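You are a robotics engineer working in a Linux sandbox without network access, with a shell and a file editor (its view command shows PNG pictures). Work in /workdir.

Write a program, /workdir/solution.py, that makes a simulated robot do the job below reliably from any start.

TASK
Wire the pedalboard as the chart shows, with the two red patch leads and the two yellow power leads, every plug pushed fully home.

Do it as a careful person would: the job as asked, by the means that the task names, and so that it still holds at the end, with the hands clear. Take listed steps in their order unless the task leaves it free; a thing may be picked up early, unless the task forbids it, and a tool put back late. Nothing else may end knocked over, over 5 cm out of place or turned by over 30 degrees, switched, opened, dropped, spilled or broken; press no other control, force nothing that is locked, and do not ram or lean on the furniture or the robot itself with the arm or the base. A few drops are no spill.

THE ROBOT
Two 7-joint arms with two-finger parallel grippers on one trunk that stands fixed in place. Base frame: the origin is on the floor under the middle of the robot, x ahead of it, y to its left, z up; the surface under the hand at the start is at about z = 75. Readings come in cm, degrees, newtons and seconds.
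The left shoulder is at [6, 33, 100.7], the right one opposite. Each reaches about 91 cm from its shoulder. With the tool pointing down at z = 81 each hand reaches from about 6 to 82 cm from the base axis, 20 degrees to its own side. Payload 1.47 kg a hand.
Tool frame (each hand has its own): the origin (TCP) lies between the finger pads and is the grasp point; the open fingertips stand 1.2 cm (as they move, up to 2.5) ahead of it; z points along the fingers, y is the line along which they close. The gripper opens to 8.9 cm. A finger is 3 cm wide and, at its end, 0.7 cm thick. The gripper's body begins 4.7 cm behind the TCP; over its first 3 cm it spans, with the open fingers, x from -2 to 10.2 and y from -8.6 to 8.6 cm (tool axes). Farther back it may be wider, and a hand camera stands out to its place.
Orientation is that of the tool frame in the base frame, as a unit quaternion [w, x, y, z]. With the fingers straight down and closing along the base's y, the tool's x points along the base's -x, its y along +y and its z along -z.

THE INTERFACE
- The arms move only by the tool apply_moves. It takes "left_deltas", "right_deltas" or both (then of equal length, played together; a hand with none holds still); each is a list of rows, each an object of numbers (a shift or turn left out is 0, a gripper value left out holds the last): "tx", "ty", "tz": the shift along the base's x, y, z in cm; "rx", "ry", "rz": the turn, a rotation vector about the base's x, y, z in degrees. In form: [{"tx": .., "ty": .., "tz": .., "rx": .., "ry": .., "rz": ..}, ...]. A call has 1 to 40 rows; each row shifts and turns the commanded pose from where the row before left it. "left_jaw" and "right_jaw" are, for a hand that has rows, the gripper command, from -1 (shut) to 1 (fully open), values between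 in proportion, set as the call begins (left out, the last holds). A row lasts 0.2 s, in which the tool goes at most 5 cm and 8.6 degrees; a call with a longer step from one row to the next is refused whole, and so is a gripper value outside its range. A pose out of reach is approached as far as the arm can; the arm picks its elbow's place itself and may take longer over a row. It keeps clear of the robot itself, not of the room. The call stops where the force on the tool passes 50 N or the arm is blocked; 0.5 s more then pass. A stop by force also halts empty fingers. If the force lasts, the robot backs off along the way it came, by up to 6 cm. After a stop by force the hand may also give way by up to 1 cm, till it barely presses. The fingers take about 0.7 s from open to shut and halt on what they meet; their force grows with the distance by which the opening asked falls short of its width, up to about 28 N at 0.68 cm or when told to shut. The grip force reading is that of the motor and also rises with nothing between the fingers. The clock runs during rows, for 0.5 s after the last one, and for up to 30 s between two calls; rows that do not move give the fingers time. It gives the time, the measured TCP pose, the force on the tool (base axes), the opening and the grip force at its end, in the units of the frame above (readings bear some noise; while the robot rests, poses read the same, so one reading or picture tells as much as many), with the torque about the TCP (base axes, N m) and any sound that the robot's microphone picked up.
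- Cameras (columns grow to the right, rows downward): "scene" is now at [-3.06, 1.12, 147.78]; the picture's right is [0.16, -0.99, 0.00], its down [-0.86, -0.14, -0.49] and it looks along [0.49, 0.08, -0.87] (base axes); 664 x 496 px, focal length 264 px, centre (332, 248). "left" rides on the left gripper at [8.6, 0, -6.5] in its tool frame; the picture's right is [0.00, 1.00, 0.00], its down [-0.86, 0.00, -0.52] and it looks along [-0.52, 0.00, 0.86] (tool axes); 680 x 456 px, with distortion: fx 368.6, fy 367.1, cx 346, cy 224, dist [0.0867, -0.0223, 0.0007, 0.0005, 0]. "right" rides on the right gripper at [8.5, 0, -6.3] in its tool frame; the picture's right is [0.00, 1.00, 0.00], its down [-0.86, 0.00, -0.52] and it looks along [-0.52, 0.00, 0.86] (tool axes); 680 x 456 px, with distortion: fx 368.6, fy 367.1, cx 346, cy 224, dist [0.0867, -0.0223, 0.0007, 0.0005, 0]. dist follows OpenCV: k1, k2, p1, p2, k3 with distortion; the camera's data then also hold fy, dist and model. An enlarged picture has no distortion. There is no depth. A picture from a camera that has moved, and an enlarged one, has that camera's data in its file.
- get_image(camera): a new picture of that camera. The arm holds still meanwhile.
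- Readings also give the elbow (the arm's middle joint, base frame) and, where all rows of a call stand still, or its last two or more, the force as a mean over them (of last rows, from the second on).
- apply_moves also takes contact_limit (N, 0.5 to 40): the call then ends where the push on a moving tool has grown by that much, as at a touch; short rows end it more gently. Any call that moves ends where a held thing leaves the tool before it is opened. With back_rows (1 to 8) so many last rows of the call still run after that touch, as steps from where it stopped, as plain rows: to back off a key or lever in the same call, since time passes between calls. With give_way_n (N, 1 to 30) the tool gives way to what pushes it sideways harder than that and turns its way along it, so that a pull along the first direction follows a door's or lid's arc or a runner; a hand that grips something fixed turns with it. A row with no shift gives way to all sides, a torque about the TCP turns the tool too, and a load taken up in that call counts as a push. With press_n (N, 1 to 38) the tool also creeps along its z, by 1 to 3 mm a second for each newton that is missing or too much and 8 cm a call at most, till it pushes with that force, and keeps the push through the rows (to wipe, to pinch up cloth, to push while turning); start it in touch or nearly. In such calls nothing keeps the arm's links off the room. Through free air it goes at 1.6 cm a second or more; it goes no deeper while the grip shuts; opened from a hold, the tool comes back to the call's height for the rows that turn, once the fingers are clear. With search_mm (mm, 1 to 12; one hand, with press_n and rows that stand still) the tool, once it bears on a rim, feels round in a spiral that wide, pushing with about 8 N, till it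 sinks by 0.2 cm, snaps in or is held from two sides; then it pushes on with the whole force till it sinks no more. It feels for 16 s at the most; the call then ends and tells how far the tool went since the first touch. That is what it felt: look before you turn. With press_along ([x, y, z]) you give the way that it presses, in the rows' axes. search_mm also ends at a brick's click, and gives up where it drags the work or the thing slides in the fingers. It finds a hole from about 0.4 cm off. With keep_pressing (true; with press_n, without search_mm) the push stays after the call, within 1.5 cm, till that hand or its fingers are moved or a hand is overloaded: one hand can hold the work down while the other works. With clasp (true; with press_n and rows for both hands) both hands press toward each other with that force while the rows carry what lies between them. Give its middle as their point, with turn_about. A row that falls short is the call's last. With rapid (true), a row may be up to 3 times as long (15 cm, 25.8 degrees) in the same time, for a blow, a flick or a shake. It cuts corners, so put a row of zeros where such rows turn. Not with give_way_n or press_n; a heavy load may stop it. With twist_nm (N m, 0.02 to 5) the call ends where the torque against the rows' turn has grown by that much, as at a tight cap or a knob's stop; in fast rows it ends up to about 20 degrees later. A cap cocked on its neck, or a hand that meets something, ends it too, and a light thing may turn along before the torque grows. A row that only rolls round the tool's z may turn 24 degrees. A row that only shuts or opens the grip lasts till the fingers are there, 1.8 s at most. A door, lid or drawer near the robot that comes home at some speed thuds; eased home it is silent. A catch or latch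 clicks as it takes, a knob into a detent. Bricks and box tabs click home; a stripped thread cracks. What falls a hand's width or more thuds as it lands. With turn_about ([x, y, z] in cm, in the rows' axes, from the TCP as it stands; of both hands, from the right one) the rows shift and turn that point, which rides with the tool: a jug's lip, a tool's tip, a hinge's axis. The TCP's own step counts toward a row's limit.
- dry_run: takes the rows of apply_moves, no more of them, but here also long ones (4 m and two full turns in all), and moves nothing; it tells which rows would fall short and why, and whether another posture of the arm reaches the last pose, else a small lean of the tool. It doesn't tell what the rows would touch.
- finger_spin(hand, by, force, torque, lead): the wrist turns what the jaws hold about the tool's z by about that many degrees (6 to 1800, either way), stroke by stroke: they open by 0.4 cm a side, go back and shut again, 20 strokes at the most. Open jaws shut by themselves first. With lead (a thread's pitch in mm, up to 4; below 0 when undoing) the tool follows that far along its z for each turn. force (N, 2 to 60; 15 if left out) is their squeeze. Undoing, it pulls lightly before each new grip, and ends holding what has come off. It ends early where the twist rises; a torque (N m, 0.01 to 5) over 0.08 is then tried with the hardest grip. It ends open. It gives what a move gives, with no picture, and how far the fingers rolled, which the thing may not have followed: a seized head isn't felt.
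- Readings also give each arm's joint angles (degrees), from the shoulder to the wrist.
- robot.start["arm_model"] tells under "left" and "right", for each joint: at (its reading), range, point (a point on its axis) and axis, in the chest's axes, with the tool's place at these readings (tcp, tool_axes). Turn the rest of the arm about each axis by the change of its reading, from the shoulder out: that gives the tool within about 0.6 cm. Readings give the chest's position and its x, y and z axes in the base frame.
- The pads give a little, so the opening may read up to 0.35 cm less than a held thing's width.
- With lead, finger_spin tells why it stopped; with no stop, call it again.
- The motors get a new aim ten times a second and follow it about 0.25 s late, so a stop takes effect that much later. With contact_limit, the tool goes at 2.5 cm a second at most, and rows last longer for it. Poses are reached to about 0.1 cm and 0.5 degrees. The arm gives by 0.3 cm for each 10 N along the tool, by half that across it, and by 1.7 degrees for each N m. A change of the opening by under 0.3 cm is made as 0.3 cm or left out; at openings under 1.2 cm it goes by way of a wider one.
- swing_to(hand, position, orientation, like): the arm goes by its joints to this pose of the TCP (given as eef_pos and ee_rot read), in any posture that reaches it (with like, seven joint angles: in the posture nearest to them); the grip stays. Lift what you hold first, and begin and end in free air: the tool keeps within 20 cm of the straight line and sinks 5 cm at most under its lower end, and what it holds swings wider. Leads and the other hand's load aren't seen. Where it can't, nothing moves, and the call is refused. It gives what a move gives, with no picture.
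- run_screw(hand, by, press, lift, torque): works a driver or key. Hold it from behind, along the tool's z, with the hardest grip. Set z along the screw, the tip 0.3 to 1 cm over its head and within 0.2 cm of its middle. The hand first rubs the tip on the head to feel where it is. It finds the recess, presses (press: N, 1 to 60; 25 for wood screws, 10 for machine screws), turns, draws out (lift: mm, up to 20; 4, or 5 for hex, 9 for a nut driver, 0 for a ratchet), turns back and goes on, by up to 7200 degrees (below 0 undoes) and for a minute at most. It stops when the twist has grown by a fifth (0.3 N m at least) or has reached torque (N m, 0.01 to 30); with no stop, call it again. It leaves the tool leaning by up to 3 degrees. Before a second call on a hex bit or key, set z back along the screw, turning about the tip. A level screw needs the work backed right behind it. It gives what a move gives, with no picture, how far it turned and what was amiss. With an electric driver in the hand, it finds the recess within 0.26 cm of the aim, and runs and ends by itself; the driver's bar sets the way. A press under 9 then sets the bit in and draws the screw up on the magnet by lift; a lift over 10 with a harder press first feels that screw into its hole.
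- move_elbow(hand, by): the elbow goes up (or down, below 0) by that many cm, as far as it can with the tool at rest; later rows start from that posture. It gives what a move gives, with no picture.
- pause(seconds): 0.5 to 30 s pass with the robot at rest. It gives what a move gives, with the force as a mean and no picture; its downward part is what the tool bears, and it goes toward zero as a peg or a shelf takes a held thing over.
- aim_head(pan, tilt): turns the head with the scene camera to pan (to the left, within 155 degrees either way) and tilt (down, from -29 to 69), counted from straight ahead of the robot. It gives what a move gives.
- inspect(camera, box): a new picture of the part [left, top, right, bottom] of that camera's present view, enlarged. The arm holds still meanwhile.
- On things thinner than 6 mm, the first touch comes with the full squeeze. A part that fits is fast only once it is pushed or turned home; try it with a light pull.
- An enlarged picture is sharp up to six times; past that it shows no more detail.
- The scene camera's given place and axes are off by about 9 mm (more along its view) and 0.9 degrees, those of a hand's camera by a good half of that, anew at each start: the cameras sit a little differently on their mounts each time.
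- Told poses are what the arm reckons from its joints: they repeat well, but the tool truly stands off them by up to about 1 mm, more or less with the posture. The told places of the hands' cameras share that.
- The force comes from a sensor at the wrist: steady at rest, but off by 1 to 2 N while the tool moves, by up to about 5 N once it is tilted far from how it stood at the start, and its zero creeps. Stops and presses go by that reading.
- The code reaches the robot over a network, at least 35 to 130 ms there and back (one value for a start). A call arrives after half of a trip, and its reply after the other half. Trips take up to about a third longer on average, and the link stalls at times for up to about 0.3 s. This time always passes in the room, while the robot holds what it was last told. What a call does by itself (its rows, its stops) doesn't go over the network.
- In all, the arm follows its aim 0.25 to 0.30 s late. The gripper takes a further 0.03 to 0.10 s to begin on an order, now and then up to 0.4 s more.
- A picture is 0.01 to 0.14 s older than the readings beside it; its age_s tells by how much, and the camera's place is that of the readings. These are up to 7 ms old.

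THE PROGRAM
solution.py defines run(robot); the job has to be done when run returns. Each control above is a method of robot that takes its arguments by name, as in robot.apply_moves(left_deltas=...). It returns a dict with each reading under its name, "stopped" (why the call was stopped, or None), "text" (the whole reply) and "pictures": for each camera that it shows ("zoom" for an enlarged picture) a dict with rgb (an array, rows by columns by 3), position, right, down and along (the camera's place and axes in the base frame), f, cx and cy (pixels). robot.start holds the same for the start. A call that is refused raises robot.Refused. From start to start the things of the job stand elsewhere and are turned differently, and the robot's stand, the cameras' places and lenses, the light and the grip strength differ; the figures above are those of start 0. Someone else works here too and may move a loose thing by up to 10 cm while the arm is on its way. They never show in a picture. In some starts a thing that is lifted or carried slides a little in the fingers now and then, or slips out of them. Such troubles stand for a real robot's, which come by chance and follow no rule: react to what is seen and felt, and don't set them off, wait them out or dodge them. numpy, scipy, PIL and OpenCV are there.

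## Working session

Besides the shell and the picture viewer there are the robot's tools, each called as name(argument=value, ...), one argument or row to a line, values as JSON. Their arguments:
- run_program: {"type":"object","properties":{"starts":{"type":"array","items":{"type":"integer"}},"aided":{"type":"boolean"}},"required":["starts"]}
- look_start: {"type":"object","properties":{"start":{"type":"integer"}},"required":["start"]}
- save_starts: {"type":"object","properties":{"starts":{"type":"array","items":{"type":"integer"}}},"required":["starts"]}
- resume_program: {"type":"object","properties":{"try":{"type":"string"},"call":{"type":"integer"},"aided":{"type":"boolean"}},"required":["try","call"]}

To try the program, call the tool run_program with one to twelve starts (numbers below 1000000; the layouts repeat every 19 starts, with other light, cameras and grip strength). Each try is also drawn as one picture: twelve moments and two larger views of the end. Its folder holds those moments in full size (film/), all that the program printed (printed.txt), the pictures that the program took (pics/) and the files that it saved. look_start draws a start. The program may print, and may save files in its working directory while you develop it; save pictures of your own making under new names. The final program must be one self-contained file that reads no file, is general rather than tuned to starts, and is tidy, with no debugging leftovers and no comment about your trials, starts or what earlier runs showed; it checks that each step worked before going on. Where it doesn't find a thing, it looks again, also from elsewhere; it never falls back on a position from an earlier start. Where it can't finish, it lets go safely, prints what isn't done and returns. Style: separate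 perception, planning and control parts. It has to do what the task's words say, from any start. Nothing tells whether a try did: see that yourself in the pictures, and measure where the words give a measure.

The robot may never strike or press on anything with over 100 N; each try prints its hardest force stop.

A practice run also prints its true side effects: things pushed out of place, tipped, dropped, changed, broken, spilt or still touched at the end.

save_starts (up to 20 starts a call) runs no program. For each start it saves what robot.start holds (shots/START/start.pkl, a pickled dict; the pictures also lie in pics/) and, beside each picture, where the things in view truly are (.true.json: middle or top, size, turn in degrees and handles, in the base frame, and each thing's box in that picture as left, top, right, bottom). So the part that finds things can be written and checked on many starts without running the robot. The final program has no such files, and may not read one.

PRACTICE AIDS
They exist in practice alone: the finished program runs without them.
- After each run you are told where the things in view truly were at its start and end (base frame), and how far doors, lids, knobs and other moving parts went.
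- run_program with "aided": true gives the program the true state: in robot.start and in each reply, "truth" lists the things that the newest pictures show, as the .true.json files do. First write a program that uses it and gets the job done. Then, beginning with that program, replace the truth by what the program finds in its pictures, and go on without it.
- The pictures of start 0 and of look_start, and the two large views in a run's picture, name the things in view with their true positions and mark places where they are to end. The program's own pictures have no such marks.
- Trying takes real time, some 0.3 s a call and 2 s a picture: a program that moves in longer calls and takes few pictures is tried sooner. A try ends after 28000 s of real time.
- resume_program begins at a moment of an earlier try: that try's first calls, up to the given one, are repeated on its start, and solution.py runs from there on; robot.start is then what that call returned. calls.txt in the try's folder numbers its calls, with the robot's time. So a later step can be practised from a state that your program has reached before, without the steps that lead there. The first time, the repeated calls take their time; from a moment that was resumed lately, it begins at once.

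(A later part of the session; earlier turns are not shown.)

```bash
cd /workdir && cat src/f_control.py
```

```text
# ======================================================================================
# Control: the arms, the cameras and the steps of the job
# ======================================================================================

MOST_STEPS = 26           # the job takes six where nothing is in the way
BACK_OFF = 0.08           # by which fingertips rise off what they have touched


class Trouble(Exception):
    """A step didn't go as planned; the job goes on from a fresh look at the table."""


class Arms:
    """Moves the two hands and keeps their last readings."""

    def __init__(self, robot):
        self.robot = robot
        self.reading = robot.start
        self.troubles = (Trouble, robot.Refused)

    def pose(self, hand):
        w, x, y, z = self.reading[f"{hand}_ee_rot"]
        turn = Rotation.from_quat([x, y, z, w]) * Rotation.from_euler("x", 180, degrees=True)
        yaw, lean, tilt = turn.as_euler("ZXY", degrees=True)
        return Pose(np.array(self.reading[f"{hand}_eef_pos"], float),
                    EASY_YAW[hand] + wrap(yaw - EASY_YAW[hand]), -tilt, lean)

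    def force(self, hand):
        return np.array(self.reading[f"{hand}_contact_force"], float)

    def width(self, hand):
        return self.reading[f"{hand}_gripper_width"]

    def rows(self, ways, shift, turn):
        """Rows that take each hand through its poses, in step, each within `shift` and `turn`."""
        paths = np.array([[np.r_[pose.position, pose.yaw, pose.tilt, pose.lean]
                           for pose in (self.pose(hand), *way)] for hand, way in ways.items()])
        legs = np.diff(paths, axis=1)
        counts = np.maximum(np.linalg.norm(legs[..., :3], axis=-1) / shift,
                            abs(legs[..., 3:]).sum(-1) / turn).max(0).astype(int) + 1
        rows = {}
        for hand, path in zip(ways, paths):
            stops = [np.linspace(a, b, n, endpoint=False) for a, b, n in zip(path, path[1:], counts)]
            poses = [Pose(stop[:3], *stop[3:]) for stop in np.concatenate(stops + [path[[-1, -1]]])]
            rows[hand] = [self.row(b.position - a.position,
                                   Rotation.from_matrix(b.axes @ a.axes.T).as_rotvec(degrees=True))
                          for a, b in zip(poses, poses[1:])]
        return rows

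    @staticmethod
    def row(shift=(0, 0, 0), spin=(0, 0, 0)):
        return dict(zip(("tx", "ty", "tz", "rx", "ry", "rz"), map(float, np.r_[shift, spin])))

    def play(self, rows, **options):
        """Run each hand's rows; a stop on the way is trouble."""
        for first in range(0, max(map(len, rows.values())), 40):
            self.reading = self.robot.apply_moves(
                **{f"{hand}_deltas": each[first:first + 40] for hand, each in rows.items()},
                **options)
            if self.reading["stopped"]:
                raise Trouble(self.reading["stopped"])

    def move(self, hand, *poses, speed=20.0, **options):
        self.play(self.rows({hand: poses}, speed / 5, 8.0), **options)

    def nudge(self, hand, shift):
        self.play({hand: [self.row(shift)]})

    def settle(self, hand, pose, **options):
        """Go to a pose and work off what the arm falls short of it."""
        for _ in range(4):
            self.move(hand, pose, speed=10.0, **options)
            now = self.pose(hand)
            miss = np.linalg.norm(now.position - pose.position)
            if miss < 0.07 and abs(now.yaw - pose.yaw) < 0.7:
                return
        if miss > 0.3:
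            raise Trouble(f"{hand} hand doesn't reach its place")

    def carry(self, ways):
        """Move slowly, stopping at a tug, and check that the fingers still hold what they held."""
        widths = {hand: self.width(hand) for hand in ways}
        self.play(self.rows(ways, 2.0, 8.0), contact_limit=8)
        if any(self.width(hand) < 0.7 * width for hand, width in widths.items()):
            raise Trouble("a hand has lost its hold")

    def search(self, hand, direction):
        """Feel round for a hole with the tip of what the hand holds."""
        self.reading = self.robot.apply_moves(
            **{f"{hand}_deltas": [self.row()] * 2}, press_n=9, search_mm=8,
            press_along=[float(c) for c in direction])

    def set_fingers(self, hand, width):
        jaw = float(np.clip(2 * width / 8.9 - 1, -1, 1))
        self.play({hand: [self.row()] * 3}, **{f"{hand}_jaw": jaw})

    def reaches(self, hand, poses):
        rows = self.rows({hand: poses}, 20.0, 60.0)[hand]
        try:
            return "every row is in reach" in self.robot.dry_run(**{f"{hand}_deltas": rows})["text"]
        except self.robot.Refused:
            return False

    def park(self, hand):
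        """Take an empty hand up and out of the head's view, the arm always in the same posture."""
        now = self.pose(hand)
        if np.linalg.norm(now.position - PARKED[hand].position) > 1:
            self.move(hand, now.at_height(max(now.position[2], TABLE_Z + 18)), PARKED[hand])
        if abs(np.subtract(self.reading[f"{hand}_joint angles"], PARKED_JOINTS)).max() > 36:
            self.reading = self.robot.swing_to(
                hand=hand, position=list(self.reading[f"{hand}_eef_pos"]),
                orientation=list(self.reading[f"{hand}_ee_rot"]), like=PARKED_JOINTS)


class Eyes:
    """Takes the pictures and keeps what they have shown of the board and the cameras' mounts."""

    def __init__(self, arms):
        self.arms, self.robot = arms, arms.robot
        self.mounts = {camera: NO_MOUNT for camera in HANDS + ("scene",)}
        self.head = self.board = None

    def look(self, camera):
        picture = self.robot.get_image(camera=camera)["pictures"][camera]
        if camera == "scene":
            self.head = picture
        return View(picture, self.mounts[camera])

    def lens(self, camera):
        """The geometry of a camera where it stands now."""
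        if camera == "scene":
            return View(self.head, self.mounts[camera])
        pose = self.arms.pose(camera)
        right, down, along = CAMERA_AXES @ pose.axes.T
        return View(dict(self.robot.start["pictures"][camera], right=right, down=down, along=along,
                         position=pose.position + pose.axes @ CAMERA), self.mounts[camera])

    def zoom(self, camera, points):
        """An enlarged view of the part of a camera's picture that holds the points."""
        reply = self.robot.inspect(camera=camera, box=self.lens(camera).box(points))
        return View(reply["pictures"]["zoom"], self.mounts[camera])

    def zoom_on(self, camera, u_range, v_range, h_range):
        return self.zoom(camera, self.board.at(*np.meshgrid(u_range, v_range, h_range)))

    def front_views(self):
        return [self.zoom_on("scene", (-7, 9), v_range, (4, 8)) for v_range in ((-28, 4), (-4, 28))]

    def table_views(self, camera):
        return [self.zoom_on(camera, (-1, 30), (v - 15, v + 15), (0, 6)) for v in (0, 24, -24)]

    def seek_board(self):
        """The board's rough pose; the head turns where the board isn't in view."""
        for aim in (None, None, (0, 55), (25, 55), (-25, 55), (0, 42), (0, 66)):
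            if aim:
                self.arms.reading = self.robot.aim_head(pan=aim[0], tilt=aim[1])
            board = find_board(self.look("scene"))
            if board:
                return board
        raise Trouble("the pedalboard isn't in view")

    def read_chart(self):
        for u_range, v_range in (((-36, -20), (-30, 30)), ((-46, -12), (-42, 42))):
            links = read_chart(self.zoom_on("scene", u_range, v_range, (2, 27)).rgb)
            if links:
                return links
        raise Trouble("the chart can't be read")

    def picture_sockets(self):
        """Pictures of the sockets by each camera, those of the hands from many sides."""
        pictures = {"scene": [view.picture for view in self.front_views()]}
        self.board = fit_sockets(pictures["scene"], self.board, NO_MOUNT, (3, 3, 0, 3),
                                 (0, 0, 1.5, 0, 0, 1), (7, 0.6)).board
        for hand in HANDS:
            pictures[hand] = []
            for number in range(6):
                self.arms.move(hand, calibration_pose(self.board, hand, number))
                pictures[hand].append(self.look(hand).picture)
                if number == 0:
                    self.board = first_fit(pictures[hand][0], self.board)
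            self.arms.park(hand)
        pictures["scene"] += [view.picture for view in self.front_views()]
        return pictures

    def calibrate(self, pictures, table):
        rig = fit_rig(pictures, replace(self.board, table=table))
        if not rig:
            raise Trouble("the cameras don't agree on the sockets")
        self.board, self.mounts = rig

    def track_board(self, views, slacks=(0.6,)):
        """Bring the board's pose up to date; False where too few sockets show near their places."""
        fit = fit_sockets([view.picture for view in views], self.board, self.mounts["scene"],
                          (0.3, 0.3, 0, 0.5), np.zeros(6), slacks)
        if fit.support >= 2 and fit.board.moved_from(self.board) > 0.06:
            self.board = fit.board
        return fit.support >= 2

    def survey(self, known):
        """Survey the table from the head, and follow the board however far it has gone."""
        views = self.table_views("scene")
        if not self.track_board(views):
            self.board = replace(self.seek_board(), table=self.board.table)
            views = self.table_views("scene")
            if not self.track_board(views, (1.0, 0.6)) and not self.track_board(views, (4, 0.6)):
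                raise Trouble("the sockets aren't in view")
        return survey_table(views, self.board, known)

    def glance(self, camera, known):
        """Survey the table with any camera, the board taken to stand where it stood."""
        return survey_table(self.table_views(camera), self.board, known)

    def held_plug(self, hand, expected, socket):
        """How a plug lies in the fingers before its socket, as the other hand's camera sees it."""
        pose, board = self.arms.pose(hand), self.board
        plug, hole = pose.place(expected), board.socket(socket)
        around = [plug.tip + plug.axis, plug.at(-2.4), plug.neck + UP, plug.neck - UP,
                  hole + UP + board.inward, hole - UP - board.inward]
        view = self.zoom(OTHER[hand], np.array(around))
        pixel = find_sockets(view, board, 0.5).get(socket)
        if pixel is None:
            if not self.track_board(self.front_views()):
                raise Trouble("the board isn't where it was seen")
            pixel = view.project(hole)
        seen, strength = held_plug(view, pixel - view.project(hole), pose, expected)
        return seen if strength > 0.25 else expected


class Hands:
    """Takes plugs, puts them into sockets and lets them go."""

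    def __init__(self, arms, eyes):
        self.arms, self.eyes = arms, eyes
        self.held = {}           # for each hand at work, its plug in the tool's frame, or None
        self.snapped = set()     # the sockets whose plugs snapped home or had a second push
        self.missed = []         # the plugs that a close look didn't show

    def holds(self, hand):
        plug = self.held.get(hand)
        return plug is not None and self.arms.width(hand) > 1.4 * plug.kind.radius

    def come_down(self, hand, pose, slack):
        """Lower open fingers to a pose; a touch within `slack` above it will do as well."""
        arms = self.arms
        arms.move(hand, pose.shifted(7.0 * UP))
        arms.settle(hand, pose.shifted(2.0 * UP), contact_limit=8)
        try:
            arms.move(hand, pose, speed=0.8, contact_limit=6)
        except Trouble:
            if arms.pose(hand).position[2] > pose.position[2] + slack:
                raise
            arms.move(hand, arms.pose(hand).shifted(BACK_OFF * UP))

    def feel_table(self, hand, pose):
        """The table's height, by a touch of the fingertips at about that pose."""
        self.held[hand] = None
        try:
            self.arms.set_fingers(hand, 2.4)
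            self.come_down(hand, pose.shifted(-0.8 * UP), 1.6)
            return self.arms.pose(hand).position[2] - FINGER_REACH - BACK_OFF
        finally:
            self.let_go(hand)

    def look_closely(self, hand, plug):
        """A plug as the hand above it sees it. Missed a second time, it counts as hidden."""
        seen = close_look(self.eyes.look(hand), self.eyes.board, plug)
        if not seen and not any(same_plug(plug, old) for old in self.missed):
            self.missed.append(plug)
            raise Trouble("the plug isn't where it was seen")
        return seen or plug

    def take(self, grasp):
        """Shut the fingers on a plug or a cable."""
        arms, hand, kind = self.arms, grasp.hand, grasp.lead.kind
        plug, pose = grasp.plug, grasp.pose
        self.held[hand] = None
        arms.set_fingers(hand, grasp.opening)
        arms.move(hand, hover_pose(self.eyes.board, pose))
        if plug and not plug.socket:
            plug = self.look_closely(hand, plug)
            pose = Pose(pose.position + (grip_point(plug) - grip_point(grasp.plug)) * [1, 1, 0],
                        pose.yaw + wrap(yaw_of(plug.axis) - yaw_of(grasp.plug.axis)))
        overlap = plug.neck[2] - pose.position[2] + FINGER_REACH if plug else 0.0
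        self.come_down(hand, pose, max(0.15, overlap - 0.15))
        pose = arms.pose(hand)
        arms.set_fingers(hand, 0.0)
        width, play = (2 * kind.radius, 0.15) if plug else (2 * kind.cable_radius, 0.25)
        if abs(arms.width(hand) - width) > play:
            raise Trouble(f"the fingers shut to {arms.width(hand)} cm")
        self.held[hand] = plug and plug_in_hand(plug, pose)

    def depth(self, hand, socket):
        """How far the tip of the held plug is inside a socket."""
        board, plug = self.eyes.board, self.arms.pose(hand).place(self.held[hand])
        return (plug.tip - board.socket(socket)) @ board.inward

    def push_home(self, hand, socket):
        """Feed a plug in, giving way to side loads; False where it doesn't get in."""
        arms, plug, inward = self.arms, self.held[hand], self.eyes.board.inward
        deepest = min(plug.kind.shaft + 0.5, abs(plug.tip[0]) - FINGER_HALF_WIDTH - 0.05)
        self.snapped.discard(socket)
        arms.play({hand: [arms.row()] * 2})
        zero, searched = arms.force(hand), False
        for _ in range(50):
            load, depth = arms.force(hand) - zero, self.depth(hand, socket)
            push = -load @ inward
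            if "snap" in arms.reading["text"]:
                self.snapped.add(socket)
            if socket in self.snapped or push > 24 or depth > deepest:
                break
            if push > 7 and depth < 0.3:
                if searched:
                    break
                searched = True
                arms.search(hand, inward)
                continue
            feed = 0.15 if push > 12 or (push > 3 and depth < 0.4) else 0.3
            arms.nudge(hand, feed * inward + 0.04 * (load + push * inward))
        arms.nudge(hand, 0.04 * (arms.force(hand) - zero))
        return socket in self.snapped or (depth > 0.6 * plug.kind.shaft and push < 24)

    def unplug(self, hand, socket):
        """Draw a plug out of its socket, giving up where the board follows it."""
        arms, inward = self.arms, self.eyes.board.inward
        zero = arms.force(hand)
        self.snapped.discard(socket)
        for _ in range(30):
            load, depth = arms.force(hand) - zero, self.depth(hand, socket)
            pull = load @ inward
            if depth < -0.5:
                break
            if pull > 28 or (pull > 9 and depth < SOCKETS[socket][1].shaft - 1.2):
                arms.nudge(hand, 0.06 * load)
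                raise Trouble(f"the plug doesn't come out of {socket}")
            arms.nudge(hand, -0.3 * inward + 0.04 * (load - pull * inward))
        arms.carry({hand: [arms.pose(hand).shifted(-(STAND_OFF + depth) * inward)]})

    def bring(self, hand, socket):
        """Carry a plug to its socket; the other hand keeps up if it holds the lead too."""
        arms, board = self.arms, self.eyes.board
        goals = {hand: aimed_pose(board, hand, self.held[hand], socket)}
        if self.holds(OTHER[hand]):
            goals[OTHER[hand]] = watching_pose(board, OTHER[hand], socket)
        arms.carry({each: way_between(board, arms.pose(each), goal)
                    for each, goal in goals.items()})

    def plug_in(self, hand, socket):
        """From before a socket: see how the plug lies in the fingers, aim it and push it home."""
        arms, eyes = self.arms, self.eyes
        if OTHER[hand] not in self.held:
            with suppress(Trouble):
                arms.move(OTHER[hand], watching_pose(eyes.board, OTHER[hand], socket))
        for _ in range(3):
            plug = self.held[hand] = eyes.held_plug(hand, self.held[hand], socket)
            free_length = abs(plug.tip[0]) - FINGER_HALF_WIDTH
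            if abs(plug.axis[2]) > 0.4 or free_length < 0.7 * plug.kind.shaft:
                raise Trouble("the plug has slid too far in the fingers")
            arms.settle(hand, aimed_pose(eyes.board, hand, plug, socket, 0.6), contact_limit=6)
            if self.push_home(hand, socket):
                return
            arms.move(hand, aimed_pose(eyes.board, hand, plug, socket), speed=4.0)
        raise Trouble(f"the plug doesn't go into {socket}")

    def let_go(self, hand):
        """Open the fingers, draw them up gently, out of the cables, and park the hand."""
        arms = self.arms
        del self.held[hand]
        for opening, rise in ((max(arms.width(hand), 1.0) + 1.0, 3.5), (4.5, 6.0)):
            with suppress(*arms.troubles):
                arms.set_fingers(hand, opening)
                pose = arms.pose(hand)
                arms.move(hand, pose.shifted(-rise * pose.axes[:, 2]), contact_limit=8)
        with suppress(*arms.troubles):
            arms.park(hand)


class Job:
    """Surveys the table, picks the next step and carries it out, till the wiring is done."""

    def __init__(self, robot):
        self.arms = Arms(robot)
        self.eyes = Eyes(self.arms)
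        self.hands = Hands(self.arms, self.eyes)
        self.troubles = self.arms.troubles
        self.links = None
        self.known = []          # the leads as last seen or handled
        self.taken = []          # the steps so far

    def prepare(self):
        """Read the chart, and measure the board, the table and the cameras' mounts."""
        eyes = self.eyes
        self.park()
        eyes.board = eyes.seek_board()
        links = eyes.read_chart()
        pictures = eyes.picture_sockets()
        eyes.calibrate(pictures, TABLE_Z)
        eyes.calibrate(pictures, self.hands.feel_table(*touching_pose(eyes.glance("scene", []))))
        self.links = links

    def park(self):
        for hand in sorted(HANDS, key=lambda hand: -self.arms.pose(hand).position[2]):
            with suppress(*self.troubles):
                self.arms.park(hand)

    def feasible(self, grasp, way=()):
        poses = [hover_pose(self.eyes.board, grasp.pose), grasp.pose, *way]
        return self.arms.reaches(grasp.hand, poses)

    def take_both_ends(self, step, others):
        """Have the free hand take the far plug of a lead that the other one has drawn out.

        A hand with a makeshift grasp then lays its end down, and takes it in the same way.
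        """
        arms, hands, first, spot, tried = self.arms, self.hands, step.grasp, step.spot, []
        for patience in (5, 7, 9, 12, 15, 20):
            survey, pose = self.eyes.glance("scene", others), arms.pose(first.hand)
            lead, plug = far_end(survey, spot, others)
            grasps = second_grasps(survey, lead, plug, OTHER[first.hand], pose) if plug else []
            second = next((g for g in grasps if g.cost < patience and self.feasible(g)), None)
            if not second:
                far = plug or Plug(POWER, spot, unit(spot - pose.position))
                tried.append(far.neck)
                way, spot, _ = drawing_out(survey, lead, first, pose, far, tried)
                arms.carry({first.hand: way})
                continue
            try:
                hands.take(second)
            except self.troubles:
                hands.let_go(second.hand)
                continue
            if first is not step.grasp or not makeshift(first):
                return
            ways, spot = laying_over(survey, lead, first, {hand: arms.pose(hand) for hand in HANDS})
            arms.carry(ways)
            hands.let_go(first.hand)
            first, tried = second, []

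    def put_down(self, survey, lead, which):
        """Have these hands lay what they still hold on clear table, one after the other."""
        for hand in which:
            if self.arms.width(hand) > 0.08:
                with suppress(*self.troubles):
                    self.arms.carry({hand: resting_way(survey, lead, self.arms.pose(hand))})
            self.hands.let_go(hand)

    def wire(self, survey, step, wired):
        """Put a step's plugs into their sockets; each one that is in joins the lead `wired`."""
        hands, lead = self.hands, step.grasp.lead
        self.arms.carry({step.grasp.hand: step.way})
        if len(step.sockets) == 2:
            with suppress(*self.troubles):
                self.take_both_ends(step, [other for other in self.known if other is not wired])
        for hand in HANDS * len(step.sockets):
            self.put_down(survey, lead, [each for each in hands.held if not hands.holds(each)])
            if hand in hands.held:
                with suppress(*self.troubles):
                    if len(step.sockets) == 2:
                        hands.bring(hand, step.sockets[hand])
                    hands.plug_in(hand, step.sockets[hand])
                    wired.plugs.append(plug_in_socket(self.eyes.board, step.sockets[hand]))
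                    hands.let_go(hand)

    def carry_out(self, survey, step):
        hands, grasp, lead = self.hands, step.grasp, step.grasp.lead
        hands.take(grasp)
        if not step.sockets:
            self.arms.carry({grasp.hand: step.way})
        elif not step.way:
            hands.push_home(grasp.hand, grasp.socket)
            hands.snapped.add(grasp.socket)
        else:
            if grasp.socket:
                hands.unplug(grasp.hand, grasp.socket)
            ends = [plug for plug in lead.plugs if plug.socket and plug is not grasp.plug]
            wired = Lead(lead.kind, ends, None)
            self.known = [other for other in self.known if other is not lead] + [wired]
            try:
                self.wire(survey, step, wired)
            finally:
                self.put_down(survey, lead, list(hands.held))

    def unseated(self, survey):
        """The sockets whose plugs stand out, or neither snapped nor show that they are home."""
        return [name for name, by in survey.proud.items()
                if (by is not None and by > 0.35)
                or (name not in self.hands.snapped and (by is None or by > 0.15))]

    def look_round(self):
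        """Survey the table from the head and, while plugs are missing, from the hands too."""
        survey = self.eyes.survey(self.known)
        for hand in HANDS:
            if survey.missing:
                with suppress(*self.troubles):
                    self.arms.move(hand, overview_pose(survey.board, hand))
                    survey = min(survey, self.eyes.glance(hand, self.known),
                                 key=lambda each: each.missing)
                self.park()
        self.known = survey.leads
        return survey

    def advance(self, survey):
        """Take the best step that the arms can make; False where there is none."""
        steps = next_steps(survey, self.links, self.unseated(survey), self.taken)
        step = next((step for step in steps[:40] if self.feasible(step.grasp, step.way)), None)
        if step:
            self.taken.append(step)
            with suppress(*self.troubles):
                self.carry_out(survey, step)
            for hand in list(self.hands.held):
                self.hands.let_go(hand)
        return step is not None

    def work(self):
        """Do the job, and give what is left undone."""
        undone, idle = ["the board and its chart weren't made out"], 0
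        while idle < 4:
            idle += 1
            with suppress(*self.troubles):
                if not self.links:
                    self.prepare()
                survey = self.look_round()
                undone = [f"no lead joins {a} and {b}" for a, b in open_links(survey, self.links)]
                undone += [f"the plug in {name} isn't fully home" for name in self.unseated(survey)]
                if not undone or len(self.taken) == MOST_STEPS:
                    break
                if self.advance(survey):
                    idle = 0
            self.park()
        return undone


def run(robot):
    for item in Job(robot).work():
        print("Not done:", item)
```

```bash
cd /workdir && cat src/d_leads.py; cat w/debug.py
```

```text
# ======================================================================================
# Perception: plugs and cables
# ======================================================================================

def ramp(value, none, full):
    return np.clip((value - none) / (full - none), 0, 1)


class TableMap:
    """The table as seen from above in some views, laid out on a grid in the board's frame.

    Its layers tell for each cell how surely it shows red cable, yellow cable, anything else that
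    stands out from the top (`solid`), and whether the bare top lies there or round about (`top`).
    """

    def __init__(self, views, board, u_range, v_range, step):
        self.board, self.step = board, step
        self.corner = np.array([u_range[0], v_range[0]])
        u, v = np.arange(*u_range, step), np.arange(*v_range, step)
        self.points = board.at(u[:, None], v[None, :], 0.45)
        self.layers = {name: np.zeros(self.points.shape[:2], np.float32)
                       for name in ("red", "yellow", "solid", "top", "seen")}
        best = np.full(self.points.shape[:2], 2.0)
        for view in views:
            margin = view.margin(self.points)
            better = margin > best
            if better.sum() > 100:
                best[better] = margin[better]
                for name, layer in self._classify(view.sample(self.points), margin > 0).items():
                    self.layers[name][better] = layer[better]

    def _classify(self, rgb, seen):
        small = cv2.resize(rgb, None, fx=self.step / 0.3, fy=self.step / 0.3,
                           interpolation=cv2.INTER_AREA)
        ground = cv2.resize(cv2.medianBlur(small.astype(np.uint8), 23), rgb.shape[1::-1])
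        clear = int(np.clip((4.0 - self.corner[0]) / self.step, 0, len(ground) - 1))
        ground = ground.astype(np.float32)[np.maximum(np.arange(len(ground)), clear)]
        usual = np.median(rgb[seen], axis=0)
        floor = 0.12 * max(usual.mean(), 50)
        r, g, b = np.moveaxis(np.log(cv2.GaussianBlur(rgb, (0, 0), 0.6) + floor)
                              - np.log(ground + floor), -1, 0)
        red = ramp(r - g, 0.3, 0.6) * ramp(r, -0.6, -0.3) * ramp(g - b, 0.6, 0.3)
        yellow = ramp(g - b, 0.3, 0.6) * ramp(g, -0.45, -0.15) * ramp(r - g, 0.35, 0.15)
        contrast = np.maximum(abs(r + g + b) / 3 / 0.42, (b - r) / 0.26)
        solid = ramp(contrast, 0.5, 1.0) * (1 - np.maximum(red, yellow))
        top = ground.mean(-1) > 0.45 * usual.mean()
        return {"red": red, "yellow": yellow, "solid": solid, "top": top, "seen": seen}

    @cached_property
    def inland(self):
        """For each cell, how far it lies from the table's front edge."""
        off = (self.layers["top"] < 0.5) & (self.board.local(self.points)[..., 0] > 12)
        off[-1] = True
        return ndimage.distance_transform_edt(~off) * self.step

    def cover(self, kind):
        """Where a cable of the other colour may hide a lead of this kind."""
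        return self.layers["yellow" if kind is JACK else "red"]

    def cells(self, points):
        return (self.board.local(points)[..., :2] - self.corner) / self.step

    def look_up(self, layer, points):
        """The values of a layer, given as an array or by name, at points; 0 off the map."""
        layer = self.layers[layer] if isinstance(layer, str) else layer
        return ndimage.map_coordinates(layer, np.moveaxis(self.cells(points), -1, 0), order=0)


def patch(along, across):
    """Sample places on both sides of a plug's axis, as (along, across) from its neck."""
    return np.array([(a, sign * c) for a in along for c in across for sign in (1, -1)])


def plug_match(table, kind, necks, yaws):
    """How well the map shows a plug (0 to 1) for each pair of a neck and a yaw."""
    forward, sideways = heading(yaws)[:, None], heading(yaws + 90)[:, None]

    def share(layer, places, hidden=0.0):
        points = necks[:, None] + places[:, :1] * forward + places[:, 1:] * sideways
        shown = table.look_up(layer, points)
        if hidden:
            shown = np.maximum(shown, hidden * table.look_up(table.cover(kind), points))
        return shown.mean(1)

    front, tip = kind.barrel, kind.barrel + kind.shaft
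    barrel, shaft = np.linspace(0.3, front - 0.25, 7), np.linspace(front + 0.2, tip - 0.15, 5)
    boot = share(kind.colour, patch((-1.3, -1.0, -0.7, -0.3), (0.08,)), 0.8)
    boot *= share(kind.colour, patch((-0.45, -0.3, -0.15), (0.72 * kind.boot_radius,)), 0.6)
    body = share("solid", patch(barrel, (0.2 * kind.radius, 0.65 * kind.radius)), 0.6)
    pin = share("solid", patch(shaft, (0.05, 0.18)), 0.6)
    spill = share(kind.colour, patch((0.12, 0.3), (0.1, 0.3)))
    flanks = share("solid", np.r_[patch(barrel, (kind.radius + 0.25,)), patch(shaft, (0.6,)),
                                  patch((tip + 0.4, tip + 0.8), (0.0, 0.3))])
    return boot * body ** 0.7 * (0.6 + 0.4 * pin) * (1 - 0.7 * spill) * (1 - 0.7 * flanks)


def find_plugs(table, kind, eye):
    """The plugs that lie on the map with their scores, best first; `eye` is the camera's place."""
    stride = max(1, round(0.16 / table.step))
    coloured = table.layers[kind.colour] > 0.5
    reach = round(0.3 / table.step)
    ends = (ndimage.binary_dilation(coloured, iterations=stride)
            & (ndimage.uniform_filter(table.layers["solid"], 2 * reach + 1) > 0.2))
    necks = table.points[::stride, ::stride][ends[::stride, ::stride]]
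    turns = np.arange(0.0, 360.0, 10.0)
    necks, yaws = np.repeat(necks, len(turns), axis=0), np.tile(turns, len(necks))
    scores = plug_match(table, kind, necks, yaws)
    fine = np.array(list(itertools.product(*[np.linspace(-1, 1, 9)] * 3)))
    found = []
    while len(found) < 8 and len(scores) and scores.max() > 0.2:
        best = scores.argmax()
        near_necks = necks[best] + fine * [0.24, 0.24, 0]
        near_yaws = yaws[best] + fine[:, 2] * 10
        match = plug_match(table, kind, near_necks, near_yaws)
        weight = np.maximum(match - 0.93 * match.max(), 1e-9)
        neck, yaw = weight @ near_necks / weight.sum(), weight @ near_yaws / weight.sum()
        ray = eye - neck
        neck = neck + ray * (table.board.table + kind.radius - neck[2]) / ray[2]
        found.append((match.max(), Plug(kind, neck, heading(yaw))))
        scores[(gap(necks, necks[best]) < 0.7)
               | ((gap(necks, necks[best]) < 1.6) & (abs(wrap(yaws - yaw)) < 100)
                  & (abs((necks - necks[best]) @ heading(yaw + 90)) < 0.7))] = 0
    return sorted(found, key=lambda entry: -entry[0])


def follow_cable(table, support, start, yaw, length):
    """Beam search along a cable; for each half centimetre, the places, yaws, costs and parents."""
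    turns = np.array([-30.0, -19, -11, -5, 0, 5, 11, 19, 30])
    places, yaws, totals = np.tile(start, (3, 1)), yaw + np.array([-12.0, 0, 12]), np.zeros(3)
    steps = [(places, yaws, totals, None)]
    for _ in range(int(2 * length)):
        parents = np.repeat(np.arange(len(yaws)), len(turns))
        turn = np.tile(turns, len(yaws))
        yaws = yaws[parents] + turn
        places = places[parents] + 0.5 * heading(yaws)
        totals = totals[parents] + 1 - table.look_up(support, places) + (turn / 30) ** 2
        order = np.argsort(totals)
        cell = np.round(np.c_[places[order, :2] / 0.2, yaws[order] % 360 / 10]) @ [1e6, 1e2, 1]
        keep = order[np.sort(np.unique(cell, return_index=True)[1])[:700]]
        places, yaws, totals = places[keep], yaws[keep], totals[keep]
        steps.append((places, yaws, totals, parents[keep]))
    return steps


def traced_path(steps, step, index):
    path = []
    for places, _, _, parents in steps[step::-1]:
        path.append(places[index])
        index = None if parents is None else parents[index]
    return np.array(path[::-1])


def same_plug(a, b):
    if a.socket or b.socket:
        return a.socket == b.socket
    return a.kind is b.kind and gap(a.neck, b.neck) < 1.0 and a.axis @ b.axis > 0.9


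def raised_cable(path, plugs, view, board):
    """A path on the map as a cable in space: it comes down from each socket to the table."""
    along = np.arange(len(path)) / 2
    height = np.full(len(path), 0.2)
    for plug, run in zip(plugs, (along, along[::-1])):
        if plug.socket:
            droop = np.cos(np.pi / 2 * np.minimum(run / 16, 1)) ** 2
            height = np.maximum(height, SOCKET_HEIGHT * droop)
    return view.onto(path, board.table + height[:, None])


def join_plugs(table, view, plugs, known):
    """Sort plugs of one kind into leads by following their cables; `known` are earlier leads."""
    if not plugs:
        return []
    kind = plugs[0].kind
    own = ndimage.gaussian_filter(table.layers[kind.colour], 0.12 / table.step)
    cover = np.maximum.reduce([table.layers[name] for name in ("red", "yellow", "solid")])
    cover = ndimage.maximum_filter(cover * (table.layers[kind.colour] < 0.2), 3)
    support = np.maximum(np.minimum(own / 0.65, 1), 0.55 * cover)
    level = table.points[0, 0, 2]
    starts = [view.onto(plug.tail, level) for plug in plugs]
    yaws = [yaw_of(start - view.onto(plug.neck, level)) for start, plug in zip(starts, plugs)]
    beams = [follow_cable(table, support, start, yaw, 1.2 * kind.cable)
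             for start, yaw in zip(starts, yaws)]
    owners = [next((lead for lead in known if any(same_plug(plug, old) for old in lead.plugs)), None)
              for plug in plugs]

    def route(i, j):
        options = []
        for step, (places, headings, totals, _) in enumerate(beams[i]):
            total = totals + 3 * gap(places, starts[j]) + abs(wrap(headings - yaws[j] + 180)) / 45
            misfit = max(0.0, abs(step / 2 / kind.cable - 0.97) - 0.12)
            options.append((total.min() + 20 * misfit, step, total.argmin()))
        total, step, index = min(options)
        return total, traced_path(beams[i], step, index)

    def open_route(i):
        step = min(range(int(2 * kind.cable)), key=lambda k: beams[i][k][2][0] - 0.45 * k)
        return traced_path(beams[i], step, 0)

    gains, paths = {}, {}
    for i, j in itertools.combinations(range(len(plugs)), 2):
        (there, path), (back, way_back) = route(i, j), route(j, i)
        paths[i, j] = path if there <= back else way_back[::-1]
        gains[i, j] = 0.7 * kind.cable - min(there, back)
        if owners[i] and owners[i] is owners[j]:
            gains[i, j] += 25 if len(owners[i].sockets) == 2 else 8
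        elif any(owner and len(owner.plugs) == 2 for owner in (owners[i], owners[j])):
            gains[i, j] -= 4 if owners[i] and owners[j] else 1
    choices = [()] + [(pair,) for pair in paths] + [
        (a, b) for a, b in itertools.combinations(paths, 2) if not set(a) & set(b)]
    pairs = max(choices, key=lambda choice: sum(gains[pair] for pair in choice))
    groups = [([plugs[i], plugs[j]], paths[i, j]) for i, j in pairs]
    groups += [([plug], open_route(i)) for i, plug in enumerate(plugs)
               if not any(i in pair for pair in pairs)]
    return [Lead(kind, ends, raised_cable(path, ends, view, table.board)) for ends, path in groups]


def plug_in_socket(board, name, proud=0.0):
    """The plug that sits in a socket and stands out by `proud` more than when fully home."""
    kind = SOCKETS[name][1]
    return Plug(kind, board.socket(name) - (kind.barrel + proud) * board.inward, board.inward, name)


def standing_proud(table, view, name):
    """How far the plug in a socket is short of home, by its boot; None where none shows."""
    kind, level = SOCKETS[name][1], table.points[0, 0, 2]
    step = 0.04
    offsets = np.arange(-1.6, kind.shaft + 1.0, step)
    crest = plug_in_socket(table.board, name).at(-offsets) + UP * kind.boot_radius
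    across = heading(table.board.yaw + 90) * np.array([-0.1, 0, 0.1])[:, None, None]
    colour = table.look_up(kind.colour, view.onto(crest + across, level)).mean(0)
    window = int(0.8 / step)
    rise = np.convolve(colour, np.r_[np.ones(window), -np.ones(window)], "same") / window
    rise[:window] = rise[-window:] = 0
    return offsets[rise.argmax()] - step / 2 if rise.max() > 0.6 else None


@dataclass
class Survey:
    """All that one round of pictures shows; `proud` has an entry for each socket with a plug."""
    board: Board
    view: View
    table: TableMap
    leads: list
    proud: dict

    @property
    def missing(self):
        """How many of the eight plugs weren't found."""
        return 8 - sum(len(lead.plugs) for lead in self.leads)


def survey_table(views, board, known):
    """Find every plug, loose or in a socket, and the cables between them."""
    table = TableMap(views, board, (-4.0, 33.0), (-42.0, 42.0), 0.08)
    view, old_plugs = views[0], [plug for lead in known for plug in lead.plugs]
    empty = {name for each in views for name in find_sockets(each, board, 0.4)}
    proud = {name: standing_proud(table, view, name) for name in SOCKETS if name not in empty}
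    proud = {name: by for name, by in proud.items()
             if by is not None or any(old.socket == name for old in old_plugs)}
    plugs = [plug_in_socket(board, name, by or 0.0) for name, by in proud.items()]
    taken = [view.onto(plug.at(np.linspace(-2, 3, 11)), board.table) for plug in plugs]
    found = [(score + 0.12 * any(same_plug(plug, old) for old in old_plugs), plug)
             for kind in KINDS for score, plug in find_plugs(table, kind, view.position)]
    for score, plug in sorted(found, key=lambda entry: -entry[0]):
        kind, middle = plug.kind, plug.at(plug.kind.barrel / 2)
        if (score > 0.52 and sum(other.kind is kind for other in plugs) < 4
                and board.local(plug.neck)[0] > 1.0
                and all(gap(points, middle).min() > 0.7 for points in taken)):
            plugs.append(plug)
            taken.append(plug.at(np.linspace(0, kind.barrel + kind.shaft, 13)))
    leads = [lead for kind in KINDS for lead in
             join_plugs(table, view, [plug for plug in plugs if plug.kind is kind], known)]
    return Survey(board, view, table, leads, proud)


def close_look(view, board, plug):
    """The plug as a hand's camera shows it near the place expected, or None."""
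    u, v, _ = board.local(plug.at(1.5))
    table = TableMap([view], board, (u - 8, u + 8), (v - 8, v + 8), 0.05)
    near = [seen for score, seen in find_plugs(table, plug.kind, view.position)
            if score > 0.4 and gap(seen.neck, plug.neck) < 1.2 and seen.axis @ plug.axis > 0.93]
    return near[0] if near else None


def plug_outline(kind, necks, axes, eye, nudge=0.0):
    """Points along the edges that a held plug shows from the side, moved along them by `nudge`."""
    necks, axes = necks[:, None], axes[:, None]
    ball = kind.barrel + kind.shaft - kind.shaft_radius
    side = unit(np.cross(axes, necks - eye))
    forward = unit(np.cross(necks + ball * axes - eye, side))

    def flanks(start, end, radii, count):
        share = np.linspace(0, 1, count)[:, None] + nudge
        middle = necks + (start + share * (end - start)) * axes
        radius = radii[0] + share * (radii[1] - radii[0])
        return [middle + radius * side, middle - radius * side]

    def arc(along, radius, middle, spread, count):
        angle = np.radians(np.linspace(-spread, spread, count))[:, None] + nudge
        return [necks + along * axes + radius * (np.cos(angle) * middle + np.sin(angle) * side)]

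    waist = (kind.boot_radius + kind.boot_end) / 2
    return np.concatenate(
        flanks(kind.barrel + 0.3, ball, [kind.shaft_radius] * 2, 10)
        + arc(ball, kind.shaft_radius, forward, 75, 13)
        + flanks(-kind.boot / 2, -kind.boot, (waist, kind.boot_end), 4)
        + arc(-kind.boot, kind.boot_end, np.cross(axes, side), 60, 5)
        + flanks(-kind.boot - 0.1, -kind.boot - 0.6, [kind.cable_radius] * 2, 4), axis=1)


def held_plug(view, offset, pose, expected):
    """Fit the plug in a hand's fingers to a picture from the side, and give the fit's strength.

    Both plugs are in the tool's frame, where the pads leave it free to slide and to pitch.
    `offset` is how far, in pixels, things show from where they are reckoned to be.
    """
    kind, scale = expected.kind, view.focal[0] / np.linalg.norm(pose.position - view.position)
    smooth = cv2.GaussianBlur(np.sqrt(view.rgb.astype(np.float32) + 4), (0, 0), 0.03 * scale)
    gx, gy = (cv2.Sobel(smooth, -1, *order) * scale / 400 for order in ((1, 0), (0, 1)))
    norm = (gx * gx + gy * gy).sum(-1) ** 0.85 + 0.02
    even, odd = (gx * gx - gy * gy).sum(-1) / norm, (2 * gx * gy).sum(-1) / norm
    lever = kind.barrel - GRIP_SETBACK

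    def plugs(changes):
        axes = Rotation.from_euler("y", changes[:, 2:], degrees=True).apply(expected.axis)
        return expected.at(lever) + changes[:, [0, 0, 1]] * [1, 0, 1] - lever * axes, axes

    def strength(changes):
        necks, axes = plugs(changes)
        necks, axes = pose.position + necks @ pose.axes.T, axes @ pose.axes.T
        here, on = (view.project(plug_outline(kind, necks, axes, view.position, nudge)) + offset
                    for nudge in (0.0, 0.02))
        angle = 2 * np.arctan2(on[..., 0] - here[..., 0], here[..., 1] - on[..., 1])
        at = [here[..., 1], here[..., 0]]
        return (ndimage.map_coordinates(even, at, order=1) * np.cos(angle)
                + ndimage.map_coordinates(odd, at, order=1) * np.sin(angle)).mean(1)

    play = np.array([0.6, 0.45, 9.0])
    random = np.random.default_rng(0)
    changes = random.normal(size=(9000, 3)) * play * random.uniform(0.2, 1.3, (9000, 1))
    for shrink in 0.2 * 0.6 ** np.arange(6):
        merit = strength(changes) - 0.03 * np.log1p(((changes / (0.5 * play)) ** 2).sum(1))
        best = changes[np.argsort(-merit)[:80]]
        changes = np.r_[best, best.repeat(12, axis=0) + random.normal(size=(960, 3)) * play * shrink]
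    necks, axes = plugs(best[:1])
    return Plug(kind, necks[0], axes[0]), strength(best[:1])[0]




# ---------------- practice-only logging ----------------
import pickle as _pk, time as _time
np.set_printoptions(precision=2, suppress=True, linewidth=220)
_log = open("log.txt", "w"); _S = {"n": 0, "h": 0, "t0": _time.time()}
def L(*a): print(*a, file=_log, flush=True)
def _enc(p):
    p = dict(p); p["rgb"] = cv2.imencode(".png", p["rgb"])[1]; return p
def _wrap(owner, name, after=None, before=None):
    f = getattr(owner, name) if owner else globals()[name]
    def g(*a, **k):
        if before: before(*a, **k)
        r = f(*a, **k)
        if after: after(r, *a, **k)
        return r
    setattr(owner, name, g) if owner else globals().__setitem__(name, g)
def _loc(p): return _S["job"].eyes.board.local(p)
def _pl(p): return p.socket or "(%.1f,%.1f,%d)" % (*_loc(p.neck)[:2], wrap(yaw_of(p.axis) - _S["job"].eyes.board.yaw))
def _survey(s, views, board, known):
    _S["n"] += 1; _S["survey"] = s
    t = s.table; im = np.zeros(t.points.shape, np.float32); best = np.zeros(t.points.shape[:2])
    for v in views:
        m = v.margin(t.points); c = v.sample(t.points); c *= 95 / max(np.median(c[m > 0]), 60); im[m > best] = c[m > best]; best = np.maximum(best, m)
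    im = np.ascontiguousarray(np.clip(im, 0, 255).astype(np.uint8)[:, ::-1])
    def px(P):
        c = t.cells(P); return np.stack([im.shape[1] - 1 - c[..., 1], c[..., 0]], -1).round().astype(np.int32)
    for k, l in enumerate(s.leads):
        col = [(0, 255, 255), (255, 255, 255), (0, 120, 255), (255, 0, 255), (0, 255, 0), (0, 0, 0)][k % 6]
        for q in px(l.cable)[::2]: cv2.circle(im, tuple(map(int, q)), 1, col, -1)
        for p in l.plugs: cv2.line(im, tuple(map(int, px(p.neck))), tuple(map(int, px(p.tip))), col, 1)
    cv2.putText(im, "%d" % _S["n"], (5, 30), 0, 1, (255, 255, 255), 2)
    cv2.imwrite("sv%02d.jpg" % _S["n"], im[:, :, ::-1])
    _pk.dump(dict(pics=[_enc(v.picture) for v in views], mount=_S["job"].eyes.mounts[_S["cam"]], board=(board.x, board.y, board.table, board.yaw),
                  known=[[(p.kind.colour, p.neck, p.axis, p.socket) for p in l.plugs] for l in known], truth=_S.get("truth")), open("sv%02d.pkl" % _S["n"], "wb"))
    L("SURVEY" if _S["cam"] == "scene" else "HANDVIEW", _S["n"], "call", _S["calls"], "t", _S["job"].arms.reading["t"], "board %.2f %.2f %.2f" % (board.x, board.y, board.yaw), [l.kind.colour[0] + ":" + "-".join(map(_pl, l.plugs)) for l in s.leads],
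      {k: v if v is None else round(float(v), 2) for k, v in s.proud.items()})
_wrap(None, "survey_table", _survey)
def _uv(p): return "(%.1f,%.1f)" % tuple(_loc(p)[:2])
def _gr(g): return (_pl(g.plug) if g.plug else "cable" + _uv(g.pose.position)) + ("^" if 2.8 < g.pose.position[2] - _S["job"].eyes.board.table < 4 else "") + " %s %d/%.1f" % (g.hand, g.pose.yaw, g.opening)
def _step(self, survey, st):
    L("STEP", st.grasp.lead.kind.colour[0], _gr(st.grasp), "->", "+".join(st.sockets.values()) if st.sockets else "", _uv(st.way[-1].position) if st.way and len(st.sockets or "ab") == 2 else "",
      "@" + _uv(st.spot) if st.spot is not None else "", "RESEAT" if not st.way else "via " + _uv(st.way[-2].position) + ("LOW" if len(st.way) > 4 else "") if len(st.sockets or "") == 2 else "", "c%.1f" % st.cost)
_wrap(Job, "carry_out", before=_step)
def _far(r, survey, spot, others):
    a = _S["job"].arms; hand = list(_S["job"].hands.held)[0]; p = a.pose(hand).position
    L("  far", r[1] and _pl(r[1]), "spot", _uv(spot), "hand", _uv(p), r[1] and "trail %.1f" % gap(p, grip_point(r[1])), r[1] and ["%s c%.1f" % (_gr(g).split(" ", 1)[1], g.cost) for g in second_grasps(survey, *r, OTHER[hand], a.pose(hand))[:2]])
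_wrap(None, "far_end", _far)
_wrap(None, "laying_over", lambda r, *a: L("  LAYOVER", _uv(r[1])))
def _inhand(pose, e, T):
    T = [t for t in T or [] if t["name"].endswith("plug")]
    if not T: return None, ""
    w = pose.place(e); c = (w.tip + w.tail) / 2; best = min(T, key=lambda t: np.linalg.norm(c - t["centre"]))
    return best, "truth-prior %s tilt %s yaw %.0f" % ((np.array(best["centre"]) - c) @ pose.axes, best.get("tilt"), wrap(best["yaw"] + 90 - yaw_of(w.axis)))
def _held(r, view, offset, pose, e):
    _S["h"] += 1; eyes = _S["job"].eyes; best, tr = _inhand(pose, r[0], _S.get("truth")); b = eyes.board; hand = _S["hand"]
    L("  held", _S["h"], "s %.2f dtip" % r[1], (r[0].tip - e.tip)[::2] * [np.sign(e.axis[0]), -1], "pitch %.1f" % np.degrees(np.arcsin(-r[0].axis[2])), "off", offset.round(), "w", eyes.arms.width(hand), tr)
    _pk.dump(dict(hand=hand, side=_enc(view.picture), mounts=eyes.mounts, offset=offset, board=(b.x, b.y, b.table, b.yaw),
                  pose=(pose.position, pose.yaw, pose.tilt, pose.lean), e=(e.kind.colour, e.neck, e.axis), truth=best), open("held%02d.pkl" % _S["h"], "wb"))
_wrap(None, "held_plug", _held)
def _close(r, view, board, plug): L("  close", r and _pl(r))
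_wrap(None, "close_look", _close)
_wrap(Hands, "plug_in", before=lambda self, hand, socket: _S.__setitem__("hand", hand))
def _pre_push(self, hand, socket): _S["push"] = (hand, self.held[hand], socket, self.arms.force(hand), [])
def _post_push(r, self, hand, socket):
    tr = _S.pop("push")[-1]
    L("  push", socket, r, socket in self.snapped, "n", len(tr), "peak %.1f" % max(x[3] for x in tr), "end(u,v,h)", np.array(tr[-1][:3]), "|", " ".join("%.2f:%.0f/%.0f" % (-x[0], x[3], x[4]) for x in tr if x[3] > 2 or x[4] > 2))
_wrap(Hands, "push_home", _post_push, _pre_push)
def _post_pull(r, self, hand, socket):
    L("  pull", " ".join("%.2f:%.0f/%.0f" % (-x[0], x[3], x[4]) for x in _S.pop("push")[-1]))
_wrap(Hands, "unplug", _post_pull, _pre_push)
_wrap(Arms, "park", lambda r, self, hand: L("    park", hand, self.reading[hand + "_elbow"], self.reading[hand + "_joint angles"]))
class _Spy:
    def __init__(s, r): s.r = r; s.start = r.start; s.Refused = r.Refused; _S["calls"] = 0
    def __getattr__(s, name):
        def call(**k):
            _S["calls"] += 1
            try: r = getattr(s.r, name)(**k)
            except s.Refused as e: L("  REFUSED", name, str(e)[:200]); raise
            if name == "swing_to": L("  swing", k["hand"])
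            if r.get("truth") and r.get("pictures"): _S["truth"] = r["truth"]
            extra = [l for l in r["text"].split("\n") if not l.startswith(("t:", "left", "right", "chest", "head"))]
            if name == "dry_run":
                if "every row" not in r["text"]: L("  dry:", r["text"][:200].replace("\n", " "))
            elif name == "apply_moves":
                if extra and extra != ["heard: snap"]: L("  [%d]" % _S["calls"], extra)
                if "push" in _S:
                    hand, held, socket, f0, tr = _S["push"]; a = _S["job"].arms; a.reading = r; b = _S["job"].eyes.board
                    f = a.force(hand) - f0; tip = b.local(a.pose(hand).place(held).tip) - b.local(b.socket(socket)); pu = -f @ b.inward
                    tr.append((*tip, pu, np.linalg.norm(f + pu * b.inward)))
            return r
        return call
_wrap(Job, "put_down", before=lambda self, s, l, which: which and L("  PUTDOWN", which, [self.arms.width(h) for h in which]))
_wrap(Hands, "let_go", before=lambda *a: ("push" in _S and L("  trace", " ".join("%.2f:%.0f/%.0f" % (-x[0], x[3], x[4]) for x in _S.pop("push")[-1]))))
_wrap(Job, "__init__", lambda r, self, robot: _S.__setitem__("job", self))
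_wrap(Trouble, "__init__", before=lambda self, *a: L("  TROUBLE", _S["calls"], *a))
_wrap(Eyes, "calibrate", lambda r, self, *a: (L("CAL table %.2f" % self.board.table, *self.mounts.values()), _pk.dump(self.mounts, open("mounts.pkl", "wb"))))
_wrap(Eyes, "glance", before=lambda self, camera, known: _S.__setitem__("cam", camera))
_wrap(Eyes, "survey", before=lambda self, known: _S.__setitem__("cam", "scene"))
_run = run
def run(robot):
    _run(_Spy(robot)); L("END real %.0f s" % (_time.time() - _S["t0"]))
MOST_STEPS = 14
```

```bash
cd /workdir && cat w/lay.py w/p2.py w/lgs.sh w/tile.py; python3 w/lay.py; ls runs | tail -15
```

```text
import sys,time; sys.path.insert(0,'/workdir/w')
from data import *
for f in ('a_geometry','b_board','c_chart','d_leads'): exec(open(f'/workdir/src/{f}.py').read())
C=pickle.load(open('/workdir/w/cal19.pkl','rb'))
def layout(n):
    L=load(n);b=Board(*C[n]['board']);V=[View(p,C[n]['scene']) for t,r,p in L if t=='tile']
    return V,b
def plan_view(V,b,step=.16):
    u,v=np.arange(-3,30,step),np.arange(40,-38,-step);P=b.at(u[:,None],v[None],.45)
    im=np.zeros(P.shape,np.float32);best=np.zeros(P.shape[:2])
    for x in V:
        m=x.margin(P);c=x.sample(P);c*=105/max(np.median(c[m>0]),40);im[m>best]=c[m>best];best=np.maximum(best,m)
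    return np.clip(im,0,255).astype(np.uint8),lambda u,v:(int((40-v)/step),int((u+3)/step))
if __name__=='__main__':
  ims=[]
  for n in range(19):
    if n not in C: continue
    V,b=layout(n);im,px=plan_view(V,b)
    for v0,c in ((14.8,1),(10,1),(2.4,-1),(-2.4,-1)): cv2.line(im,px(12.2,v0+c*12.3),px(10.3,v0+c*18),(0,255,255),1)
    cv2.putText(im,str(n),(5,25),0,.9,(255,255,255),2);ims.append(im)
  sheet(ims,4)
import sys,time; sys.path.insert(0,'/workdir/w')
from lay import *
exec(open('/workdir/src/e_plan.py').read())
np.set_printoptions(precision=1,suppress=True,linewidth=200)
LINKS=[('fuzz OUT','chorus IN'),('chorus OUT','delay IN'),('chorus DC','supply 9V'),('delay DC','supply 12V')]
def pl(b,p): return p.socket or "(%.0f,%.0f,%d)" % (*b.local(p.neck)[:2], wrap(yaw_of(p.axis) - b.yaw))
def uv(b,p): return "(%.0f,%.0f)"%tuple(b.local(p)[:2])
def show(b,st):
    g=st.grasp;w=(pl(b,g.plug) if g.plug else 'cable'+uv(b,g.pose.position))+('^' if 2.8<g.pose.position[2]-b.table<4 else '')
    to='+'.join(st.sockets.values()) if st.sockets else uv(b,st.way[-1].position)
    if st.sockets and len(st.sockets)==2: to=to[:5]+('L' if len(st.way)>4 else '')+uv(b,st.way[-2].position)+uv(b,st.way[-1].position)
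    return f"{g.lead.kind.colour[0]}{w}>{to}{' @'+uv(b,st.spot) if st.spot is not None else ''} {g.hand[0]}{g.pose.yaw:.0f}/{g.opening:.1f} c{st.cost:.1f}"
def loads(f):
    d=pickle.load(open(f,'rb'))
    for p in d['pics']: p['rgb']=cv2.imdecode(p['rgb'],1)
    b=Board(*d['board']);K={'red':JACK,'yellow':POWER}
    known=[Lead(K[l[0][0]],[Plug(K[c],n,a,s) for c,n,a,s in l],None) for l in d['known'] if l]
    return [View(p,d['mount']) for p in d['pics']],b,known,d
def distinct(b,steps,n):
    out=[];seen=set()
    for x in steps:
        k=show(b,x).rsplit(' ',2)[0]
        if k not in seen: seen.add(k);out.append(show(b,x))
        if len(out)==n: break
    return ' | '.join(out)
if __name__=='__main__':
  for f in sys.argv[1:] or range(19):
    if str(f).isdigit(): V,b=layout(int(f));known=[]
    else: V,b,known,d=loads(f)
    t0=time.time();s=survey_table(V,b,known);t1=time.time()
    st=next_steps(s,LINKS,[],[])
    print(str(f)[-20:],'%.1f %.1f'%(t1-t0,time.time()-t1),distinct(b,st,3))
#!/bin/bash
# very short log: no good held/push lines
W=${W:-200} w/lg.sh "$@" | grep -v -e '^  push .* True True' -e '^  held [0-9]* s 0\.[5-9]' -e '^  swing'
import sys, cv2, numpy as np
# usage: tile.py out cols scale files...
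out,cols,sc=sys.argv[1],int(sys.argv[2]),float(sys.argv[3])
ims=[]
for f in sys.argv[4:]:
    im=cv2.imread(f)
    im=cv2.resize(im,None,fx=sc,fy=sc,interpolation=cv2.INTER_AREA if sc<1 else cv2.INTER_CUBIC)
    cv2.putText(im,'/'.join(f.split('/')[-3::2]),(3,12),0,0.4,(0,255,255),1)
    ims.append(im)
H=max(i.shape[0] for i in ims);W=max(i.shape[1] for i in ims)
rows=(len(ims)+cols-1)//cols
o=np.zeros((rows*H,cols*W,3),np.uint8)
for k,i in enumerate(ims): o[k//cols*H:k//cols*H+i.shape[0],k%cols*W:k%cols*W+i.shape[1]]=i
cv2.imwrite(out,o)
021_start135
021_start143
021_start149
022_start153
022_start154
022_start155
022_start156
022_start157
022_start160
022_start161
022_start162
022_start164
022_start165
022_start166
022_start168
```

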